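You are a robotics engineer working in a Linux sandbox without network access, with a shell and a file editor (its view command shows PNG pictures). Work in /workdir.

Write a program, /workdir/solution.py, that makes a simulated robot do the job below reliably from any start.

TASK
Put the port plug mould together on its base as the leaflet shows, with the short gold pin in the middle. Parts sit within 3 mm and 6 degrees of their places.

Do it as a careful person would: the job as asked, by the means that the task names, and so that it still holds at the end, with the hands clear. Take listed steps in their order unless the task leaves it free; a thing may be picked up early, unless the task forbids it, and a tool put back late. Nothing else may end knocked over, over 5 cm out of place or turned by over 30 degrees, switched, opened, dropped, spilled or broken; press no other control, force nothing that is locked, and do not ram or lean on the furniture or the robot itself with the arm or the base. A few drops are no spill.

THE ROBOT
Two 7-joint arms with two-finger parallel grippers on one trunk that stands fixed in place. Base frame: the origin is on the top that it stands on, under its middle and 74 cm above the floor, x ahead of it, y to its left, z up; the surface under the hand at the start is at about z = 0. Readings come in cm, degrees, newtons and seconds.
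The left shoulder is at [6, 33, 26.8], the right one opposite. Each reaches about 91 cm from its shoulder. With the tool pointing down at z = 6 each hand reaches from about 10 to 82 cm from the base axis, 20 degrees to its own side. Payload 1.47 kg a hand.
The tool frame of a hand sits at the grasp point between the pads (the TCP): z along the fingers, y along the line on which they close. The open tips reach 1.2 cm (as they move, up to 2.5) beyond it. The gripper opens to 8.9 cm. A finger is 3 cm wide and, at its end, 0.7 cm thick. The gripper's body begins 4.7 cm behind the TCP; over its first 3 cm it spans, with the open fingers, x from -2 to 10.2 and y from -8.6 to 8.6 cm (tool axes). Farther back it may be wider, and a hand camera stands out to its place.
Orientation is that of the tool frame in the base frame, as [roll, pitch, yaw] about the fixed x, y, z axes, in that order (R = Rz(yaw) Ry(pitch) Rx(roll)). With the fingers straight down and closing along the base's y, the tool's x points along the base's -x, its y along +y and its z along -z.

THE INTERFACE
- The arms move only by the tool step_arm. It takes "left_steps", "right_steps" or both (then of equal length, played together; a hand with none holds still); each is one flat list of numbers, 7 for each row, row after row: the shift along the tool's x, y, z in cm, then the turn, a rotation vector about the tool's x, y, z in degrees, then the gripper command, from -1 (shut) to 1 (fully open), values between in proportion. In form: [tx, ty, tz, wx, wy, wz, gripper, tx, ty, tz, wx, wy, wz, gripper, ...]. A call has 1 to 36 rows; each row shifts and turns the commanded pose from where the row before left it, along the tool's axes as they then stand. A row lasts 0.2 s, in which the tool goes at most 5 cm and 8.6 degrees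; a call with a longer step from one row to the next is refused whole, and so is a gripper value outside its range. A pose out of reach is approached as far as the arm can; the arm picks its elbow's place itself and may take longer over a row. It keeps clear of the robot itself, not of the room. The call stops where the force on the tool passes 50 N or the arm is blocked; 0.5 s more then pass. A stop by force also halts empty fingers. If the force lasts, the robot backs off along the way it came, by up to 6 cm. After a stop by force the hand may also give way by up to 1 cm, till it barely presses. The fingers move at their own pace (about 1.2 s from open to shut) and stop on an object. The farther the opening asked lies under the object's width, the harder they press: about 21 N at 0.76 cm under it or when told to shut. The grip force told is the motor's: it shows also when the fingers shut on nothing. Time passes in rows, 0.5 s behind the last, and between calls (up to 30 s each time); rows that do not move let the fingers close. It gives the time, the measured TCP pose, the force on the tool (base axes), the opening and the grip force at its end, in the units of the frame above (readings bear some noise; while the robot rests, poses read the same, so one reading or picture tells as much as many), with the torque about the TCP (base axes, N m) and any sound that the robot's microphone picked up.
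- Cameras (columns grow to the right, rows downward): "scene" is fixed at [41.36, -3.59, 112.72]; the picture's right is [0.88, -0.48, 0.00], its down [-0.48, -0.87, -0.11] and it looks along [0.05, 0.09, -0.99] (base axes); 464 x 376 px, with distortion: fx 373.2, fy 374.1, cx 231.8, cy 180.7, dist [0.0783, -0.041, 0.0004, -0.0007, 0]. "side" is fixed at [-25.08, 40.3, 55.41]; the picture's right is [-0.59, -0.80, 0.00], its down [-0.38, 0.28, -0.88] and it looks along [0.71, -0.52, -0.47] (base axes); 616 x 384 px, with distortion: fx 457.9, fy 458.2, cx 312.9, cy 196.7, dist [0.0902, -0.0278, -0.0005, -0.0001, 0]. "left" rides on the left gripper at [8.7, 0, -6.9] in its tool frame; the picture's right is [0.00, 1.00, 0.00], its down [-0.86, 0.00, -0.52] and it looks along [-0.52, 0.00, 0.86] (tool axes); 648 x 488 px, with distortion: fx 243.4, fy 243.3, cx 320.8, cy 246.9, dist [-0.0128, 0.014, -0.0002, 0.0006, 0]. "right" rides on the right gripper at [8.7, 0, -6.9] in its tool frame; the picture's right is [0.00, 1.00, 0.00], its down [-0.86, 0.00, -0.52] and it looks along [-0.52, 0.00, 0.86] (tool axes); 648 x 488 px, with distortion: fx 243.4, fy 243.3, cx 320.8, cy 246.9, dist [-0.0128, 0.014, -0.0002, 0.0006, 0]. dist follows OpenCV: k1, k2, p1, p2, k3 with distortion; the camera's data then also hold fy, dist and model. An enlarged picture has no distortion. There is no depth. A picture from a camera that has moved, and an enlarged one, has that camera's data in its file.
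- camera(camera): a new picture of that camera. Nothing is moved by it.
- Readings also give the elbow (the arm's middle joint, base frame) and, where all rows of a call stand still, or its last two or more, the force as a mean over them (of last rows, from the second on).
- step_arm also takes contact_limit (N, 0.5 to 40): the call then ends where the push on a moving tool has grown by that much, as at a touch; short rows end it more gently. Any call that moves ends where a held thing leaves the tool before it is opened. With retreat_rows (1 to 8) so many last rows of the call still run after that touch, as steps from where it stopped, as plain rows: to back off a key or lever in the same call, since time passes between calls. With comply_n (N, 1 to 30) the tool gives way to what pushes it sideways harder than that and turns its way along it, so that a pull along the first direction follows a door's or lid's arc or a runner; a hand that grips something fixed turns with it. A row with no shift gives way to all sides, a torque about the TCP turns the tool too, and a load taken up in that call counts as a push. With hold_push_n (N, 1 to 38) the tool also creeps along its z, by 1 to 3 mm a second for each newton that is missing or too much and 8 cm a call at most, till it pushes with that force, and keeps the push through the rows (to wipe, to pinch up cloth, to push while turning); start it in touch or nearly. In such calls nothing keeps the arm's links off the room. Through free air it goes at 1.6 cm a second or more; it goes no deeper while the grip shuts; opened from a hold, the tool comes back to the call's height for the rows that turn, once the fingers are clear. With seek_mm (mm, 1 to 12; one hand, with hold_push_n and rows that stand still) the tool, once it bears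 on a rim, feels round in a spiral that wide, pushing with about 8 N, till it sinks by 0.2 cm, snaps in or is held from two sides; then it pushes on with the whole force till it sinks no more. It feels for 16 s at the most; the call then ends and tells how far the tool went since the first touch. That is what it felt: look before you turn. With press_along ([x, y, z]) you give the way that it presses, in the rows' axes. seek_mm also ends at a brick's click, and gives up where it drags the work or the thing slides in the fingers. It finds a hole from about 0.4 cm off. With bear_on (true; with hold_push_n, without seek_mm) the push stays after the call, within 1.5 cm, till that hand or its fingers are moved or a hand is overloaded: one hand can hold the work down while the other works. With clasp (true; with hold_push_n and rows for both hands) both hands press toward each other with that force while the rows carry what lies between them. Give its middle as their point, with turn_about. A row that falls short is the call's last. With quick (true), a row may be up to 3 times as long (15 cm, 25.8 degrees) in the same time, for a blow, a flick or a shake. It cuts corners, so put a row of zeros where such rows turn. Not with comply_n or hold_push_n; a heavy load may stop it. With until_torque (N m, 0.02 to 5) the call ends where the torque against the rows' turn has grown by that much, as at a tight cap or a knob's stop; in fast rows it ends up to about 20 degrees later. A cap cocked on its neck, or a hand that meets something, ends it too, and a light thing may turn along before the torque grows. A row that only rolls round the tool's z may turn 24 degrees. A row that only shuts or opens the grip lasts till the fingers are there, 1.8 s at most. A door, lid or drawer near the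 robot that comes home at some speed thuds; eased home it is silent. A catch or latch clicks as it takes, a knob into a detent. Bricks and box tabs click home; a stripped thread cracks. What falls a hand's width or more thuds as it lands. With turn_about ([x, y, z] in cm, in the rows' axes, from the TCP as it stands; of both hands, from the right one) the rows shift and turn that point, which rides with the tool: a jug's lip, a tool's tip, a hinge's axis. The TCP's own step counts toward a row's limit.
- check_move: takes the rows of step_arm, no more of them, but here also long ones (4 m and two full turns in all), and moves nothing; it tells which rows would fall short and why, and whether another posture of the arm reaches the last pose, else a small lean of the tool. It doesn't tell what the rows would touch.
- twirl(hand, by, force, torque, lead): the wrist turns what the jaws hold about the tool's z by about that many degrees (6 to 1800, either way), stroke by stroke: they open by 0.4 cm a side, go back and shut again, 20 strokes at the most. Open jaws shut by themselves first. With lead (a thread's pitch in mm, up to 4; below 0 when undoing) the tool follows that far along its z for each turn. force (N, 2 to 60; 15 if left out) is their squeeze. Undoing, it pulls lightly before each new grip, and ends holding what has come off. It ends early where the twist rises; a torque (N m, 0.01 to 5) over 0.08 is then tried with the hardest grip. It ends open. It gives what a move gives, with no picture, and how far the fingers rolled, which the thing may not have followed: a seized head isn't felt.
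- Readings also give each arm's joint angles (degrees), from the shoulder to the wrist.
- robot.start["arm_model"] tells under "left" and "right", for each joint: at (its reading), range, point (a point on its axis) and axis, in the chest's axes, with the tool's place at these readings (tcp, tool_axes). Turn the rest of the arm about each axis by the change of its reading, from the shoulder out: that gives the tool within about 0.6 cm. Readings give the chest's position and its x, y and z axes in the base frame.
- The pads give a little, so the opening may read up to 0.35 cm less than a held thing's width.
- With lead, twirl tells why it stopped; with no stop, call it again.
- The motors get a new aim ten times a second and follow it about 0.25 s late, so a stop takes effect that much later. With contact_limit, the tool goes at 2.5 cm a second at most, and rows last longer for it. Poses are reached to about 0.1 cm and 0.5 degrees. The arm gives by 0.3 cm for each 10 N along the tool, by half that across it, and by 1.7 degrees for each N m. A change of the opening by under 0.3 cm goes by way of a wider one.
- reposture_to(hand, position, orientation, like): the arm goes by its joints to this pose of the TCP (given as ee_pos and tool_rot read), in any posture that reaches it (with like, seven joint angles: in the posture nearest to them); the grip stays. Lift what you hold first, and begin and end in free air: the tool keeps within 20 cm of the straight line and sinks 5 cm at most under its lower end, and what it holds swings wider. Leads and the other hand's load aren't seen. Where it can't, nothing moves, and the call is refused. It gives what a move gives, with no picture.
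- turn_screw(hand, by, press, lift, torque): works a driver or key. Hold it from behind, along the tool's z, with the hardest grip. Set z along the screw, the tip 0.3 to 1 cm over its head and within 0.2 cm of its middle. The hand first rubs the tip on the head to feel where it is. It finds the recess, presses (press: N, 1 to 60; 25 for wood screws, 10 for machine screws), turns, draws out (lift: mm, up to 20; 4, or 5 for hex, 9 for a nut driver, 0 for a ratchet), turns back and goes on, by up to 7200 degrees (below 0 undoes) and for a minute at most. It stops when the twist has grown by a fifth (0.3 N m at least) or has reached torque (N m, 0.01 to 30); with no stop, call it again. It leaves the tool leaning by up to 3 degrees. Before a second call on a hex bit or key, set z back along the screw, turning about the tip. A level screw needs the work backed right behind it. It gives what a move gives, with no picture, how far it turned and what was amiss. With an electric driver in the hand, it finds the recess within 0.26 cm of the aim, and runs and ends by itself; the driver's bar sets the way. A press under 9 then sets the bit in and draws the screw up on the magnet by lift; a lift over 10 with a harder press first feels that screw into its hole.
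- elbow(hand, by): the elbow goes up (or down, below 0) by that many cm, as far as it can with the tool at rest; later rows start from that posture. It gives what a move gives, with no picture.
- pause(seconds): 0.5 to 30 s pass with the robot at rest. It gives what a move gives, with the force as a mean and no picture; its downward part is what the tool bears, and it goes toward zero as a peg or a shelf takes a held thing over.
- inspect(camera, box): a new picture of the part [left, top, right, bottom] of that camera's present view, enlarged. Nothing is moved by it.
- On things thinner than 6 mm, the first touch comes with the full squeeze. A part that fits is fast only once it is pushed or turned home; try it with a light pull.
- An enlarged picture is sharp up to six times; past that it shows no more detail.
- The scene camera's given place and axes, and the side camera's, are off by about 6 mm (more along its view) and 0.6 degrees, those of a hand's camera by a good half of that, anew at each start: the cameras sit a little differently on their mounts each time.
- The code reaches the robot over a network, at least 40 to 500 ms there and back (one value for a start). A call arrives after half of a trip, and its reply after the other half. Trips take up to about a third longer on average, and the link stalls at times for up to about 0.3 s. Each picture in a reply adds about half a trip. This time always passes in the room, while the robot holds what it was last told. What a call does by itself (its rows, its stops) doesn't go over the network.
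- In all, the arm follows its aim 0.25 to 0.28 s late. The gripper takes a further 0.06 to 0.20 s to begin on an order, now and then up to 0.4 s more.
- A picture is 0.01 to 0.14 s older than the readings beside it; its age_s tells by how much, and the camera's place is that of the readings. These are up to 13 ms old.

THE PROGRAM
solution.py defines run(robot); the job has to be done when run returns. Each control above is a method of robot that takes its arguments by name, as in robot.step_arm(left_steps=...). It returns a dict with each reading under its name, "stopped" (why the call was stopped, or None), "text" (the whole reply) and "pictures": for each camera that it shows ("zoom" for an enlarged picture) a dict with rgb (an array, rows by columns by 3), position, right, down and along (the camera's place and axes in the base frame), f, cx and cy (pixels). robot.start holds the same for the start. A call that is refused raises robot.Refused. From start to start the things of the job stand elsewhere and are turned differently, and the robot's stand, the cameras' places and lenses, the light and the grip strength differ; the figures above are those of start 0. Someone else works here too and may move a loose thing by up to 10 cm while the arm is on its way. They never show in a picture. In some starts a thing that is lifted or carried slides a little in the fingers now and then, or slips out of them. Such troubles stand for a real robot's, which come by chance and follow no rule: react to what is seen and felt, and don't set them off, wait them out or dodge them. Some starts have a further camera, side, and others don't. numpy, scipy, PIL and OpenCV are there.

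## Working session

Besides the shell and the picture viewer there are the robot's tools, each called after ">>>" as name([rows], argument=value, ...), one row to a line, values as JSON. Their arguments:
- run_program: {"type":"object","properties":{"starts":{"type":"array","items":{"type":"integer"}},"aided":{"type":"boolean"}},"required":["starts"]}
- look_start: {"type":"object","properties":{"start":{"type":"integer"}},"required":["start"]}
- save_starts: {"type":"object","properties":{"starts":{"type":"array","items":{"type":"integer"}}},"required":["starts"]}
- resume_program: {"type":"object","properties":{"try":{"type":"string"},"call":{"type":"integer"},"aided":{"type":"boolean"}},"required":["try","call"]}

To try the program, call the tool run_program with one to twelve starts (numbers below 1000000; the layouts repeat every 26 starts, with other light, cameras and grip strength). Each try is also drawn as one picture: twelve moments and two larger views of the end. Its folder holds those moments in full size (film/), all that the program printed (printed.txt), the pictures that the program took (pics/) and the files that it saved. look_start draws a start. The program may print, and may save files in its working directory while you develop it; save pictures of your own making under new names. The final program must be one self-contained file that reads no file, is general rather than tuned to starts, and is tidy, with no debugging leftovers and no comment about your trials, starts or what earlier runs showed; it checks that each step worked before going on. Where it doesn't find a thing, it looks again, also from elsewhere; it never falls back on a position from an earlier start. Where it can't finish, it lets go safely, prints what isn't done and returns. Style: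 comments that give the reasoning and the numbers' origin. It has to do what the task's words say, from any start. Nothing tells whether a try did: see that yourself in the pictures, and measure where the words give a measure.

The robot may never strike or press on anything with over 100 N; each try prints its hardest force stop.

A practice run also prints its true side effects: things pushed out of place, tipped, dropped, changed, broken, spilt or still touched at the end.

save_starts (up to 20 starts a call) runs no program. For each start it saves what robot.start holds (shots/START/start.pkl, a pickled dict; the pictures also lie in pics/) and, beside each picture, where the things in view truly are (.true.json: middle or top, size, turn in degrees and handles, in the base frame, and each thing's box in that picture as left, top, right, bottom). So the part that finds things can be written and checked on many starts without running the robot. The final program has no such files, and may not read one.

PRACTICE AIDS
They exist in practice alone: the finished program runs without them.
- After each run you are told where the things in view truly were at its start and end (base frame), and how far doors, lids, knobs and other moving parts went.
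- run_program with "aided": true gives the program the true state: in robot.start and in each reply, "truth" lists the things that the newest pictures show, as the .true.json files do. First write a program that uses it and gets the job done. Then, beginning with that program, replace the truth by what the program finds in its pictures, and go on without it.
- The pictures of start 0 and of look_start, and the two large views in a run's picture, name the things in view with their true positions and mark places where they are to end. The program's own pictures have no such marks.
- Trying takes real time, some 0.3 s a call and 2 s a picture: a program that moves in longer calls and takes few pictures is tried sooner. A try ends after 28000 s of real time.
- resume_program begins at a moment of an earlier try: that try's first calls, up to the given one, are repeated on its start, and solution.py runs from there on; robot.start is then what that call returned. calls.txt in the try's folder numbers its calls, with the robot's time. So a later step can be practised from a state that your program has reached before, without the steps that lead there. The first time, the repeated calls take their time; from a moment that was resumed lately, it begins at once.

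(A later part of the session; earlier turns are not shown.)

>>> run_program(starts=[0])

```text
start 0: the program ran to its end; ended at 43 s after 61 calls; force stops 0; side effects: none; picture: runs/007_start0/film.png
truly, at the start (base frame, cm): ejector plate middle [85.1, -6.8, 0.6], turned 89.0 degrees; retainer plate middle [62.7, 23.4, 0.5], turned 152.0 degrees; core plate middle [67.3, -15.5, 0.9], turned 177.0 degrees; cavity plate middle [71.9, 5.9, 1.1], turned -174.0 degrees; cover plate middle [69.2, -3.9, 0.6], turned 166.0 degrees; sprue puller middle [27.3, -12.4, 5.4], turned 175.0 degrees; spacer block middle [25.4, -28.8, 2.3], turned -53.0 degrees; ejector pin middle [31.8, -12.8, 6.0], turned 175.0 degrees; return spring middle [41.2, -11.8, 1.2], turned -92.0 degrees; core insert middle [14.2, 4.9, 1.0], turned 92.0 degrees; spacer block middle [51.0, -12.2, 2.3], turned -47.0 degrees; ejector pin middle [22.8, -11.9, 6.0], turned 175.0 degrees; return spring middle [32.4, 3.0, 1.2], turned 7.0 degrees; core insert middle [26.8, 5.9, 1.0], turned -73.0 degrees; sprue bush middle [31.4, 8.1, 2.3], turned -138.0 degrees; locating ring middle [41.2, 15.7, 0.6], turned -108.0 degrees
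truly, at the end (base frame, cm): ejector plate middle [85.1, -6.8, 0.6], turned 89.0 degrees; retainer plate middle [62.7, 23.4, 0.5], turned 152.0 degrees; core plate middle [67.3, -15.5, 0.9], turned 177.0 degrees; cavity plate middle [71.9, 5.9, 1.1], turned -174.0 degrees; cover plate middle [69.2, -3.9, 0.6], turned 166.0 degrees; sprue puller middle [27.3, -12.4, 5.4], turned 175.0 degrees; spacer block middle [25.4, -28.8, 2.3], turned -53.0 degrees; ejector pin middle [31.8, -12.8, 6.0], turned 175.0 degrees; return spring middle [41.2, -11.8, 1.2], turned -92.0 degrees; core insert middle [14.2, 4.9, 1.0], turned 92.0 degrees; spacer block middle [51.0, -12.2, 2.3], turned -47.0 degrees; ejector pin middle [22.8, -11.9, 6.0], turned 175.0 degrees; return spring middle [32.4, 3.0, 1.2], turned 7.0 degrees; core insert middle [26.8, 5.9, 1.0], turned -73.0 degrees; sprue bush middle [31.4, 8.1, 2.3], turned -138.0 degrees; locating ring middle [41.2, 15.7, 0.6], turned -108.0 degrees
cavity plate (71.99,6.13,-0.00 yaw5.9 lean0.0)
cover plate (69.21,-3.67,-0.00 yaw165.8 lean0.0)
retainer plate (62.73,23.50,0.00 yaw152.6 lean0.0)
core plate (67.33,-15.22,-0.00 yaw-3.4 lean0.0)
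ejector plate (85.08,-6.59,-0.00 yaw88.8 lean0.0)
spacer block (51.07,-11.96,-0.00 yaw133.8 lean0.0)
spacer block (25.66,-28.49,-0.00 yaw127.2 lean0.0)
locating ring (41.31,15.87,0.00 yaw-0.0 lean0.0)
sprue bush (31.54,8.30,-0.00 yaw-0.0 lean0.0)
core insert (14.40,5.04,-0.00 yaw-0.0 lean0.0)
core insert (26.91,5.98,-0.00 yaw0.0 lean0.0)
spring (41.35,-11.62,0.00 yaw-0.0 lean0.0)
spring (32.66,3.27,-0.00 yaw-0.0 lean0.0)
pin rack (25.19,-12.00,-0.00 yaw174.9 lean0.0)
ejector pin (31.91,-12.61,2.60 yaw174.9 lean0.0)
gold pin (27.53,-12.10,2.60 yaw174.9 lean0.0)
ejector pin (22.99,-11.77,2.60 yaw174.9 lean0.0)
missing [] 27.1 9.470341247
{'left': '(49.55,0.63,0.03 yaw-179.9 lean0.0)', 'right': '(49.46,0.50,0.06 yaw180.0 lean0.0)'}
```

```bash
cd /workdir && ls && wc -l src/*.py dev/*.py && cat runs/007_start0/log.txt | head -150
```

```text
dev
pics
runs
shots
solution.py
src
start0
tmp
  202 src/10_geometry.py
  121 src/20_parts.py
  125 src/25_body.py
  294 src/30_vision.py
  237 src/40_plan.py
  131 src/50_rig.py
  189 src/60_scene.py
    4 dev/build.py
   56 dev/debug.py
    8 dev/exp1.py
   33 dev/fit0.py
   33 dev/kin0.py
   56 dev/lib.py
  102 dev/meas.py
   65 dev/mini.py
 1656 total
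[0 t0 c1] fit base [0] (49.26,2.00,-0.00 yaw-0.1 lean0.0) d [ 0.26  0.36 -0.  ] [-0.    0.   -1.47] share 0.69 n245
[0 t0 c1] fit base [0] (53.70,2.21,-0.00 yaw2.1 lean0.0) d [-0.07 -0.15 -0.  ] [ 0.   -0.   -2.02] share 0.31 n311
[0 t0 c1] fit base [0] (44.67,2.02,-0.00 yaw0.4 lean0.0) d [ 0.08  0.02 -0.  ] [-0.  0. -1.] share 0.36 n202
[0 t0 c1] fit base [0] (49.09,0.44,-0.00 yaw0.6 lean0.0) d [ 0.09  0.14 -0.  ] [ 0.    0.   -0.75] share 0.82 n414
[0 t0 c1] fit base [0] (44.26,-0.70,0.00 yaw9.1 lean0.0) d [ 0.02 -0.09  0.  ] [-0.   -0.   -0.47] share 0.12 n417
[0 t0 c2] fit base [0] (53.23,0.42,-0.00 yaw-0.1 lean0.0) d [ 0.01  0.13 -0.  ] [-0.    0.   -1.42] share 0.23 n378
[0 t0 c2] fit base [0] (48.95,0.62,0.00 yaw0.2 lean0.0) d [-0.01  0.12  0.  ] [-0.    0.   -1.16] share 0.85 n387
[0 t0 c2] fit base [0] (22.64,49.07,-0.00 yaw89.4 lean0.0) d [-0.01 -0.1  -0.  ] [ 0.   -0.    0.81] share 0.09 n299
[0 t0 c2] fit base [0] (43.74,48.89,0.00 yaw93.1 lean0.0) d [0.03 0.03 0.  ] [-0.   -0.   -1.01] share 0.19 n381
[0 t0 c2] fit base [0] (27.07,-12.79,-0.00 yaw-12.4 lean0.0) d [-0.19 -0.03 -0.  ] [-0.    0.   -0.15] share 0.28 n362
[0 t0 c2] fit base [0] (37.19,-30.81,-0.00 yaw93.9 lean0.0) d [-0.37  0.53 -0.  ] [ 0.   -0.   -0.15] share 0.40 n382
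[0 t0 c3] fit base [0] (34.32,-51.97,0.00 yaw-14.3 lean0.0) d [-0.08 -0.15  0.  ] [0.   0.   0.74] share 0.06 n363
[0 t0 c3] fit other [0, 0, 0] (53.45,-21.96,0.25 yaw-179.0 lean61.2) d [-0.08  0.4  -0.  ] [-0.    0.    0.82] share 0.51 n308
[1 t6 c3] swing r x1 (45.21,-22.48,59.06 yaw15.0 lean10.1) off [-0.04 -0.01 -0.05] q [ 22   0  -7  56   0 115   0] dq [ 7  0 -7  1  0  0  0] F [-0.7, -1.3, 0.4] w 8.86 
[2 t6 c3]   reply {"left joints allow a turn about the tool's z of": [100.0, -360.0]}
[2 t7 c3] rows l n1  (36.26,14.81,35.02 yaw-180.0 lean0.0) off [ 0.    0.   -0.01] [0. 0. 0.] F [-0.5, -0.8, 0.6] w 8.88 q [  59  -26  -21  120   -9   85 -140] 
[3 t9 c3] swing l x1 (45.80,-3.78,20.20 yaw-127.0 lean0.2) off [-0.04 -0.07 -0.01] q [ 42  15   1 102  -1  63 -84] dq [-1  0  1  0 -1  0  1] F [-0.2, -0.6, -0.5] w 8.88 
[5 t11 c3] swing l x1 (41.89,-17.20,21.50 yaw-111.7 lean25.1) off [-0.02 -0.01  0.05] q [ 63  49  -2  47 -18 100 -51] dq [ 1  0 -2  0  1  0  0] F [0.3, 0.7, 0.0] w 8.88 
[7 t13 c3] swing l x1 (51.36,-2.99,18.53 yaw-57.0 lean0.3) off [-0.03 -0.09  0.04] q [ 38  23   0  94   0  63 -19] dq [0 0 0 0 0 0 0] F [-0.2, -0.1, -0.3] w 8.88 
[9 t14 c3] swing l x1 (50.25,-0.16,31.87 yaw-36.9 lean20.0) off [-0.06  0.05  0.02] q [ 39  -1  -2 110   0  51   0] dq [ 2  0 -2  0  0  0  0] F [0.3, 0.2, 0.0] w 8.88 
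[11 t16 c3] swing l x1 (57.45,7.44,15.92 yaw38.0 lean25.3) off [0.03 0.03 0.04] q [18 35  0 80 21 80 50] dq [0 0 0 0 0 0 0] F [0.0, 1.1, 0.3] w 8.88 
[13 t17 c3] swing l x1 (54.23,7.91,26.16 yaw53.0 lean0.3) off [ 0.01  0.06 -0.04] q [28 13 -1 95  0 72 80] dq [ 0  0 -1  0  0  0  0] F [-0.2, -0.3, 0.2] w 8.88 
[14 t17 c4] fit base [4, 6, 8, 10, 12, 14] (49.52,0.59,-0.02 yaw179.9 lean0.0) d [ 0.57 -0.03 -0.02] [-0.   -0.   -0.32] share 0.68 n2345 [-0.28  0.11  0.57] [-0.41  0.31 -0.02]
[14 t17 c4] fit base [4, 6, 8, 10, 12, 14] (49.55,0.63,0.03 yaw-179.9 lean0.0) d [0.04 0.04 0.05] [-0.    0.    0.24] share 0.80 n2339 [-0.25  0.23  0.66] [-0.36  0.25 -0.11]
[15 t19 c4] swing l x1 (53.46,17.15,30.89 yaw79.3 lean10.1) off [ 0.04 -0.01 -0.  ] q [ 20   3  -7 101  11  76  90] dq [ 6  0 -7  0  1  0  0] F [0.5, -0.4, 0.1] w 8.88 
[17 t19 c4] fit pin_rack [17] (106.34,-21.05,0.00 yaw89.8 lean0.0) d [0.11 0.15 0.  ] [-0.   0.  -0.2] share 0.15 n218
[18 t19 c4] fit pin_rack [18] (67.66,-11.02,-0.00 yaw-3.4 lean0.0) d [ 0.04  0.03 -0.  ] [ 0.    0.   -0.39] share 0.15 n240
[19 t19 c4] fit pin_rack [19] (106.32,-29.37,0.00 yaw90.0 lean0.0) d [ 0.07 -0.11  0.  ] [ 0.    0.   -0.01] share 0.15 n240
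[20 t19 c5] fit pin_rack [20] (97.42,-41.70,-0.00 yaw0.2 lean0.0) d [-0.19 -0.04 -0.  ] [0.   0.   3.21] share 0.22 n225
[21 t19 c5] fit pin_rack [21] (106.36,-17.18,0.00 yaw89.8 lean0.0) d [ 0.13 -0.25  0.  ] [ 0.    0.   -0.15] share 0.22 n170
[22 t19 c5] fit pin_rack [22] (106.32,-32.91,0.00 yaw89.9 lean0.0) d [ 0.08 -0.04  0.  ] [ 0.    0.   -0.05] share 0.14 n240
[23 t19 c5] fit cavity_plate [23] (71.99,6.13,-0.00 yaw5.9 lean0.0) d [ 0.02 -0.04 -0.  ] [0.   0.   0.94] share 0.99 n199
[24 t19 c5] fit cover_plate [24] (69.21,-3.67,-0.00 yaw165.8 lean0.0) d [ 0.04  0.03 -0.  ] [ 0.   0.  -0.9] share 0.97 n193
[25 t19 c6] fit retainer_plate [25] (62.73,23.50,0.00 yaw152.6 lean0.0) d [-0.04 -0.1   0.  ] [-0.   -0.    2.58] share 1.00 n151
[26 t19 c6] fit core_plate [26] (67.33,-15.22,-0.00 yaw-3.4 lean0.0) d [-0.03  0.08 -0.  ] [ 0.    0.   -1.75] share 1.00 n243
[27 t19 c6] fit ejector_plate [27] (85.08,-6.59,-0.00 yaw88.8 lean0.0) d [-0.06 -0.05 -0.  ] [ 0.    0.   -1.18] share 0.99 n211
[28 t19 c6] fit spacer_block [28] (51.07,-11.96,-0.00 yaw133.8 lean0.0) d [-0.05  0.08 -0.  ] [ 0.   -0.   -1.19] share 0.89 n105
[29 t19 c7] fit spacer_block [29] (27.99,-22.64,-0.00 yaw148.9 lean0.0) d [ 0.06  0.03 -0.  ] [-0.   -0.   -1.11] share 0.28 n105
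[30 t19 c7] fit spacer_block [30] (26.29,-25.91,-0.00 yaw-157.8 lean0.0) d [ 0.03  0.01 -0.  ] [ 0.    0.   -0.33] share 0.31 n105
[31 t19 c7] fit spacer_block [31] (25.66,-28.49,-0.00 yaw127.2 lean0.0) d [ 0.06  0.08 -0.  ] [ 0.   -0.   -0.27] share 1.00 n105
[32 t19 c7] fit locating_ring [32] (110.24,-28.87,-0.00 yaw-0.0 lean0.0) d [ 0.    0.17 -0.  ] [-0. -0. -0.] share 0.08 n72
[33 t19 c7] fit locating_ring [33] (41.31,15.87,0.00 yaw-0.0 lean0.0) d [-0.19 -0.18  0.  ] [-0.  0. -0.] share 0.82 n72
[34 t19 c7] fit sprue_bush [34] (31.54,8.30,-0.00 yaw-0.0 lean0.0) d [-0.18 -0.25 -0.  ] [ 0. -0. -0.] share 0.78 n80
[35 t19 c8] fit core_insert [35] (14.40,5.04,-0.00 yaw-0.0 lean0.0) d [-0.06 -0.13 -0.  ] [ 0. -0. -0.] share 0.95 n74
[36 t19 c8] fit core_insert [36] (26.91,5.98,-0.00 yaw0.0 lean0.0) d [ 0.01 -0.   -0.  ] [-0. -0.  0.] share 0.77 n64
[37 t19 c8] fit spring [37] (32.65,3.26,0.00 yaw0.0 lean0.0) d [-0.06  0.    0.  ] [0. 0. 0.] share 0.55 n64
[38 t19 c8] fit spring [38] (41.35,-11.62,0.00 yaw-0.0 lean0.0) d [-0.03 -0.05  0.  ] [ 0.  0. -0.] share 0.75 n64
[39 t19 c8] fit spring [39] (32.66,3.27,-0.00 yaw-0.0 lean0.0) d [ 0.13 -0.13 -0.  ] [ 0.  0. -0.] share 0.62 n64
[40 t27 c8] swing l x1 (46.35,12.01,24.13 yaw22.5 lean25.0) off [ 0.01  0.05 -0.05] q [ 20  11  -1 100  16  88  38] dq [ 1  0 -1  0  0  0  0] F [0.1, 0.6, 0.1] w 8.88 
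[42 t27 c9] fit pin_rack [42] (20.06,38.13,-0.00 yaw0.2 lean0.0) d [ 0.01  0.1  -0.  ] [-0.   -0.    0.22] share 0.15 n228
[43 t27 c9] fit pin_rack [43] (25.19,-12.00,-0.00 yaw174.9 lean0.0) d [-0.1  -0.11 -0.  ] [ 0.   -0.    0.87] share 0.83 n240
[44 t27 c9] fit gold_pin [44] (31.75,-12.81,2.60 yaw174.9 lean0.0) d [ 0.04  0.06 -0.  ] [-0. -0. -0.] share 0.58 n48
[44 t27 c9] fit ejector_pin [44] (31.91,-12.61,2.60 yaw174.9 lean0.0) d [ 0.   -0.01  0.  ] [-0.  0. -0.] share 0.76 n50
[45 t27 c9] fit gold_pin [45] (27.53,-12.10,2.60 yaw174.9 lean0.0) d [ 0.1   0.09 -0.  ] [-0.  0.  0.] share 0.77 n48
[46 t27 c9] fit ejector_pin [46] (22.99,-11.77,2.60 yaw174.9 lean0.0) d [ 0.   -0.02  0.  ] [-0. -0. -0.] share 0.72 n50
[48 t31 c9] swing l x1 (45.25,22.39,59.03 yaw-14.9 lean10.1) off [ 0.02 -0.09 -0.08] q [ 16   0  -1  56   0 114   0] dq [ 1  0 -1  1  0  0  0] F [-0.2, 0.0, 0.3] w 8.88 
[49 t31 c9]   reply {"right joints allow a turn about the tool's z of": [170.0, -170.0]}
[49 t32 c9] rows r n1  (45.22,-22.45,59.12 yaw15.1 lean10.1) off [-0.03  0.02  0.01] [ 0.02 -0.1   0.08] F [0.1, -0.4, 0.7] w 8.86 q [ 22   0  -7  55   0 115   0] 
[50 t34 c10] swing r x1 (52.75,-3.48,20.23 yaw-52.3 lean0.2) off [0.   0.05 0.01] q [ 34  17  -2 100   1  63  84] dq [ 1  0 -2  0  1  0 -1] F [0.7, 0.4, -0.6] w 8.86 
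[52 t36 c10] swing r x1 (64.76,-10.91,21.48 yaw-37.1 lean24.9) off [ 0.04  0.02 -0.01] q [ 11  54   4  38  16 103  53] dq [-1  0  4  1 -3 -1  1] F [0.0, -0.1, -0.7] w 8.86 
[54 t38 c10] swing r x1 (53.52,1.94,18.53 yaw17.8 lean0.1) off [-0.04  0.04  0.03] q [35 25  1 90 -1 64 19] dq [-1  0  1  0 -1  0  0] F [-0.7, 0.4, 0.1] w 8.86 
[56 t40 c10] swing r x1 (50.74,1.55,31.79 yaw37.5 lean20.2) off [-0.02 -0.01 -0.04] q [ 33   1   4 107   0  51   0] dq [-4  0  4  0  0  0  1] F [0.7, 1.4, 0.5] w 8.86 
[58 t42 c10] swing r x1 (45.44,10.50,15.93 yaw112.8 lean24.9) off [ 0.04 -0.07  0.  ] q [ 55  38   1  76 -21  82 -51] dq [-1  0  1  0  0  0  0] F [0.4, 0.1, -0.2] w 8.86 
[60 t43 c10] swing r x1 (44.04,7.68,26.15 yaw127.6 lean0.1) off [-0.09  0.03 -0.06] q [ 44  16   3  91  -1  73 -80] dq [-3  0  3  0 -1  0  1] F [-0.3, -1.5, 0.0] w 8.86 
[61 t43 c10] fit base [51, 53, 55, 57, 59, 61] (49.46,0.50,0.05 yaw-180.0 lean0.0) d [-0.1  -0.13  0.02] [-0.   0.  -0.1] share 0.82 n2328 [-0.07  0.28 -0.33] [-0.12 -0.1   0.22]
[61 t43 c11] fit base [51, 53, 55, 57, 59, 61] (49.46,0.50,0.06 yaw180.0 lean0.0) d [-0.    0.    0.01] [-0.    0.   -0.04] share 0.81 n2328 [-0.07  0.29 -0.34] [-0.11 -0.11  0.26]
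```

```bash
cd /workdir && cat src/10_geometry.py src/20_parts.py
```

```text
import itertools
import math

import cv2
import numpy as np
from scipy.spatial.transform import Rotation


# ---------------------------------------------------------------------------
# Poses: 4 x 4 matrices in the robot's base frame, in cm and degrees
# ---------------------------------------------------------------------------

def frame(rotation=None, place=(0, 0, 0)):
    pose = np.eye(4)
    if rotation is not None:
        pose[:3, :3] = rotation
    pose[:3, 3] = place
    return pose


def shift(x=0.0, y=0.0, z=0.0):
    return frame(place=(x, y, z))


def turn(axis, degrees):
    i = "xyz".index(axis)
    j, k = (i + 1) % 3, (i + 2) % 3
    pose = np.eye(4)
    pose[j, j] = pose[k, k] = math.cos(math.radians(degrees))
    pose[k, j] = math.sin(math.radians(degrees))
    pose[j, k] = -pose[k, j]
    return pose


def flat(x, y, yaw=0.0, z=0.0):
    return shift(x, y, z) @ turn("z", yaw)


def inverse(pose):
    return frame(pose[:3, :3].T, -pose[:3, :3].T @ pose[:3, 3])


def moved(pose, points):
    return np.asarray(points, float) @ pose[:3, :3].T + pose[:3, 3]


def nudged(pose, step, pivot):
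    """The pose shifted by step[:3] and turned by step[3:] (radians) about the pivot."""
    spin = cv2.Rodrigues(np.array(step[3:], float))[0]
    return frame(spin, pivot + step[:3] - spin @ pivot) @ pose


def twist(rotation):
    """Rotation vector in degrees."""
    return Rotation.from_matrix(rotation[..., :3, :3]).as_rotvec(degrees=True)


def yaw_of(pose):
    return math.degrees(math.atan2(pose[1, 0], pose[0, 0]))


def lean_of(pose):
    return math.degrees(math.acos(np.clip(pose[2, 2], -1, 1)))


def wrapped(degrees, period=360):
    return (degrees + period / 2) % period - period / 2


def length(vectors):
    return np.linalg.norm(vectors, axis=-1)


def grid(*axes):
    return np.stack(np.meshgrid(*axes, indexing="ij"), -1).reshape(-1, len(axes))


def spaced(low, high, step):
    return np.linspace(low, high, int(math.ceil((high - low) / step)) + 1)


def cross(a, b):
    """np.cross, without its overhead on small arrays."""
    i, j = [1, 2, 0], [2, 0, 1]
    return a[..., i] * b[..., j] - a[..., j] * b[..., i]


class Shape:
    """Solids that hide and block things, and the edges that show on them.

    boxes: x0, x1, y0, y1, z0, z1     rods: x, y, radius, z0, z1
    balls: x, y, z, radius            rims: x, y, radius, z (circles that show)
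    """

    def __init__(self, boxes=(), rods=(), balls=(), rims=(), lines=()):
        self.boxes = np.array(boxes, float).reshape(-1, 3, 2)
        self.rods = np.array(rods, float).reshape(-1, 5)
        self.balls = np.array(balls, float).reshape(-1, 4)
        self.rims, self.lines = list(rims), list(lines)
        self._creases = self._skin = None

    @staticmethod
    def _along(a, b, count):
        a, b = np.array(a, float), np.array(b, float)
        share = (np.arange(count)[:, None] + 1) / (count + 1)
        return np.hstack([a + share * (b - a), np.tile((b - a) / length(b - a), (count, 1))])

    def edges(self, eye):
        """Points on the edges, seen from the eye, and the edges' directions there."""
        if self._creases is None:
            lines = list(self.lines)
            for box in self.boxes:
                lines += [(a, b) for a, b in itertools.combinations(grid(*box), 2) if np.sum(a != b) == 1]
            parts = [self._along(a, b, int(np.clip(2.5 * math.dist(a, b), 3, 30))) for a, b in lines]
            for x, y, radius, z in self.rims:
                t = np.linspace(0, 2 * np.pi, 16 if radius < 0.6 else 32, endpoint=False)
                c, s, zero = np.cos(t), np.sin(t), 0 * t
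                parts.append(np.column_stack([x + radius * c, y + radius * s, z + zero, -s, c, zero]))
            self._creases = np.vstack(parts)
        parts = [self._creases]
        for x, y, radius, z0, z1 in self.rods:
            away = math.hypot(eye[0] - x, eye[1] - y)
            if away > 2 * radius:
                toward, side = math.atan2(eye[1] - y, eye[0] - x), math.acos(radius / away)
                for t in (toward + side, toward - side):
                    at = (x + radius * math.cos(t), y + radius * math.sin(t))
                    parts.append(self._along((*at, z0), (*at, z1), int(np.clip(4 * (z1 - z0), 3, 16))))
        parts = np.vstack(parts)
        return parts[:, :3], parts[:, 3:]

    def hides(self, points, eye, grow=0.0):
        """Which of the points lie behind or inside a solid, seen from the eye."""
        start, way = points[:, None], (eye - points)[:, None] + 1e-9
        hidden = np.zeros(len(points), bool)
        if len(self.boxes):
            a, b = (self.boxes[:, :, 0] - grow - start) / way, (self.boxes[:, :, 1] + grow - start) / way
            enter, leave = np.minimum(a, b).max(2), np.maximum(a, b).min(2)
            hidden |= (np.maximum(enter, 0) < np.minimum(leave, 1)).any(1)
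        if len(self.rods):
            off, speed = start[..., :2] - self.rods[:, :2], (way[..., :2] ** 2).sum(2)
            nearest = -(off * way[..., :2]).sum(2) / speed
            half = np.sqrt(np.maximum(nearest ** 2 - ((off ** 2).sum(2) - (self.rods[:, 2] + grow) ** 2) / speed, 0))
            a = (self.rods[:, 3] - grow - start[..., 2]) / way[..., 2]
            b = (self.rods[:, 4] + grow - start[..., 2]) / way[..., 2]
            enter = np.maximum(nearest - half, np.minimum(a, b))
            leave = np.minimum(nearest + half, np.maximum(a, b))
            hidden |= (np.maximum(enter, 0) < np.minimum(leave, 1)).any(1)
        if len(self.balls):
            off = self.balls[:, :3] - start
            share = np.clip((off * way).sum(2) / (way ** 2).sum(2), 0, 1)
            hidden |= (length(off - share[..., None] * way) < self.balls[:, 3] + grow).any(1)
        return hidden

    def distance(self, points):
        """How far each point is from the nearest solid (below 0 inside it)."""
        points = np.asarray(points)[..., None, :]
        nearest = np.full(points.shape[:-2], np.inf)
        overs = []
        if len(self.boxes):
            overs.append(np.maximum(self.boxes[:, :, 0] - points, points - self.boxes[:, :, 1]))
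        if len(self.rods):
            height = np.maximum(self.rods[:, 3] - points[..., 2], points[..., 2] - self.rods[:, 4])
            overs.append(np.stack([length(points[..., :2] - self.rods[:, :2]) - self.rods[:, 2], height], -1))
        for over in overs:
            nearest = np.minimum(nearest, (length(np.maximum(over, 0)) + np.minimum(over.max(-1), 0)).min(-1))
        if len(self.balls):
            nearest = np.minimum(nearest, (length(points - self.balls[:, :3]) - self.balls[:, 3]).min(-1))
        return nearest

    def corners(self):
        """The corners of the boxes, and twelve points round each end of each rod."""
        t = np.arange(12) * np.pi / 6
        return np.vstack([grid(*box) for box in self.boxes] + [
            np.column_stack([x + radius * np.cos(t), y + radius * np.sin(t), z + 0 * t])
            for x, y, radius, *ends in self.rods for z in ends])

    def skin(self):
        """Points on the surface, closer together than a finger is thick (0.7 cm)."""
        if self._skin is None:
            parts = []
            for box in self.boxes:
                points = grid(*[spaced(low, high, 0.65) for low, high in box])
                parts.append(points[((points == box[:, 0]) | (points == box[:, 1])).any(1)])
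            for x, y, radius, z0, z1 in self.rods:
                t, z = grid(spaced(0, 2 * np.pi, min(0.5 / radius, np.pi / 4))[1:], spaced(z0, z1, 0.65)).T
                parts.append(np.column_stack([x + radius * np.cos(t), y + radius * np.sin(t), z]))
            self._skin = np.vstack(parts)
        return self._skin


class Thing:
    """A shape at a pose."""

    def __init__(self, shape, pose=None):
        self.shape, self.pose = shape, np.eye(4) if pose is None else pose

    def hides(self, points, eye, grow=0.0):
        back = inverse(self.pose)
        return self.shape.hides(moved(back, points), moved(back, eye), grow)

    def distance(self, points):
        return self.shape.distance(moved(inverse(self.pose), points))


# ---------------------------------------------------------------------------
# The kit. Sizes were measured on close pictures from a calibrated hand camera.
# Each thing's origin is the middle of its foot; x is the mould's long way.
# ---------------------------------------------------------------------------

# Tints as log(R/G), log(B/G), log brightness. WOOD is the table's usual one; the
# others are relative to the table's in the same picture, in light and in shade.
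WOOD = np.array([0.21, -0.29])
COLOURS = {
    "wood": [(0, 0, 0), (0.03, -0.03, -0.6), (-0.06, 0.1, 0.1)],
    "dark": [(-0.19, 0.3, -1.0)],
    "grey": [(-0.19, 0.28, -0.2)],
    "white": [(-0.19, 0.26, 0.35)],
    "blue": [(-0.7, 0.77, 0), (-0.45, 0.6, 0)],
    "green": [(-0.72, -0.11, -0.3), (-0.45, 0.0, -0.2)],
    "red": [(0.76, 0.14, 0), (0.45, 0.2, 0)],
    "yellow": [(0.03, -0.7, 0), (0.03, -1.2, -0.2)],
    "copper": [(0.3, -0.3, -0.2), (0.6, -0.5, -0.6)],
}
METAL = ("dark", "grey", "white")
# How far a hand camera may sit off its given place: cm, then radians.
MOUNT_ERROR = np.array([0.3, 0.3, 0.5, 0.006, 0.006, 0.006])

PILLARS = [(x, y) for x in (-6.2, 6.2) for y in (-1.7, 1.7)]
GUIDES = [(-3.7, 0), (3.7, 0)]
CAVITIES = [(-2.0, 0), (2.0, 0)]
MIDDLE = [(0, 0)]
PILLAR_TOP = 11.2


class Kind:
    """What a part looks like, and how it is held: across its y, by its top."""

    def __init__(self, name, shape, colours, width=0.0, bite=0.0):
        self.name, self.shape, self.colours = name, shape, colours
        self.width = width    # between the pads
        self.bite = bite      # how far the finger tips reach down its sides
        self.height = shape.corners()[:, 2].max()
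        self.radius = length(shape.corners()[:, :2]).max()
        self.round = not len(shape.boxes)


class Part(Thing):
    def __init__(self, kind, pose):
        super().__init__(kind.shape, pose)
        self.kind = kind

    @property
    def upright(self):
        return lean_of(self.pose) < 10


def holes(places, radius, z):
    return [(x, y, radius, z) for x, y in places]


def plate(name, size, colours, bores, bite):
    x, y, z = size
    rims = [rim for places, radius in bores for rim in holes(places, radius, z)]
    return Kind(name, Shape([(-x / 2, x / 2, -y / 2, y / 2, 0, z)], rims=rims), colours, y, bite)


def pin(name, height, colours):
    shape = Shape(rods=[(0, 0, 0.7, 0, 0.4), (0, 0, 0.39, 0.4, height - 0.4), (0, 0, 0.22, height - 0.01, height)],
                  rims=[(0, 0, 0.7, 0.4), (0, 0, 0.23, height)])
    return Kind(name, shape, colours, 0.78, 1.9)


# The base's edges are bevelled, so its outline shows a little lower than its top.
BASE = Kind("base", Shape(
    [(-9.94, 9.94, -4.7, 4.7, 0, 1.44)],
    rods=[(x, y, 0.49, 1.6, 10.5) for x, y in PILLARS] + [(x, y, 0.39, 1.6, 5.4) for x, y in GUIDES]
    + [(x, y, 0.29, PILLAR_TOP - 0.01, PILLAR_TOP) for x, y in PILLARS],
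    rims=holes(PILLARS, 0.295, PILLAR_TOP) + holes(GUIDES, 0.23, 5.88)), METAL)
RACK_HOLES = [(x, 0) for x in (-6.75, -2.25, 2.25, 6.75)]
RACK_FLOOR = 2.6
RACK = plate("pin rack", (18.05, 4.44, 4.0), ("white", "grey"), [(RACK_HOLES, 0.75)], 0)
# The leaflet is an A3 board that leans back over its flat foot; its origin is on its front edge.
LEAFLET = Shape([(-21, 21, 0, 30.2, -0.1, 0)])
LEAFLET_STANCE = shift(z=0.25) @ turn("x", 90 - 28.8)
LEAFLET_FOOT = Shape([(-21, 21, 0, 18.5, 0, 0.25)])
# The base is screwed to the table. In its frame, with y toward the leaflet, the top runs between
# these corners; the wall rises behind the high y, and a partition beyond the low x.
TABLE_LOW, TABLE_HIGH = np.array([-61.5, -39.4]), np.array([61.5, 49.2])

EJECTOR = plate("ejector plate", (9.4, 5.6, 1.2), ("dark", "grey"), [(GUIDES, 0.45), (CAVITIES + MIDDLE, 0.75)], 1.0)
GOLD_PIN = pin("gold pin", 5.6, ("yellow", "copper"))
STEEL_PIN = pin("ejector pin", 6.8, METAL)
RETAINER = plate("retainer plate", (9.4, 5.6, 1.0), ("blue",), [(GUIDES + CAVITIES + MIDDLE, 0.445)], 0.82)
SPRING = Kind("spring", Shape(rods=[(0, 0, 0.76, 0, 2.15)], rims=[(0, 0, 0.77, 2.21), (0, 0, 0.52, 2.21)]),
              ("yellow",), 1.54, 1.3)
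SPACER = plate("spacer block", (2.6, 5.6, 4.6), ("grey", "dark"), [([(0, -1.7), (0, 1.7)], 0.57)], 1.4)
CORE = plate("core plate", (15, 5.6, 1.8), ("white", "grey"), [(PILLARS, 0.55), (MIDDLE, 0.44), (CAVITIES, 1.03)], 1.5)
INSERT = Kind("core insert", Shape(rods=[(0, 0, 1.0, 0, 0.8), (0, 0, 0.83, 0.8, 1.88), (0, 0, 0.69, 1.99, 2.0)],
                                   rims=[(0, 0, 1.0, 0.8), (0, 0, 0.7, 2.0), (0, 0, 0.455, 2.0)]),
              ("copper",), 1.66, 0.9)
CAVITY = plate("cavity plate", (15, 5.6, 2.2), ("green",), [(PILLARS, 0.565), (MIDDLE, 0.665)], 1.8)
COVER = plate("cover plate", (15, 5.6, 1.2), ("red",), [(PILLARS, 0.565), (MIDDLE, 0.665)], 1.0)
BUSH = Kind("sprue bush", Shape(rods=[(0, 0, 0.6, 0, 3.4), (0, 0, 1.29, 3.4, 4.46), (0, 0, 1.14, 4.59, 4.6)],
                                rims=[(0, 0, 1.29, 3.4), (0, 0, 1.15, 4.6), (0, 0, 0.345, 4.6)]),
            ("grey", "dark"), 2.6, 1.0)
RING = Kind("locating ring", Shape(rods=[(0, 0, 2.48, 0, 1.15)], rims=[(0, 0, 2.45, 1.15), (0, 0, 1.46, 1.15)]),
            ("dark", "grey"), 5.0, 0.95)

# The leaflet's order, and each part's seat on the base: x, and the height of its foot.
# The gold pin goes in before the longer two, which would stand in the fingers' way.
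STEPS = [
    (EJECTOR, 0, 1.6),
    (GOLD_PIN, 0, 2.4), (STEEL_PIN, -2.0, 2.4), (STEEL_PIN, 2.0, 2.4),
    (RETAINER, 0, 2.8),
    (SPRING, -3.7, 3.8), (SPRING, 3.7, 3.8),
    (SPACER, -6.2, 1.6), (SPACER, 6.2, 1.6),
    (CORE, 0, 6.2),
    (INSERT, -2.0, 7.2), (INSERT, 2.0, 7.2),
    (CAVITY, 0, 8.0),
    (COVER, 0, 10.2),
    (BUSH, 0, 8.0),
    (RING, 0, 11.4),
]
```

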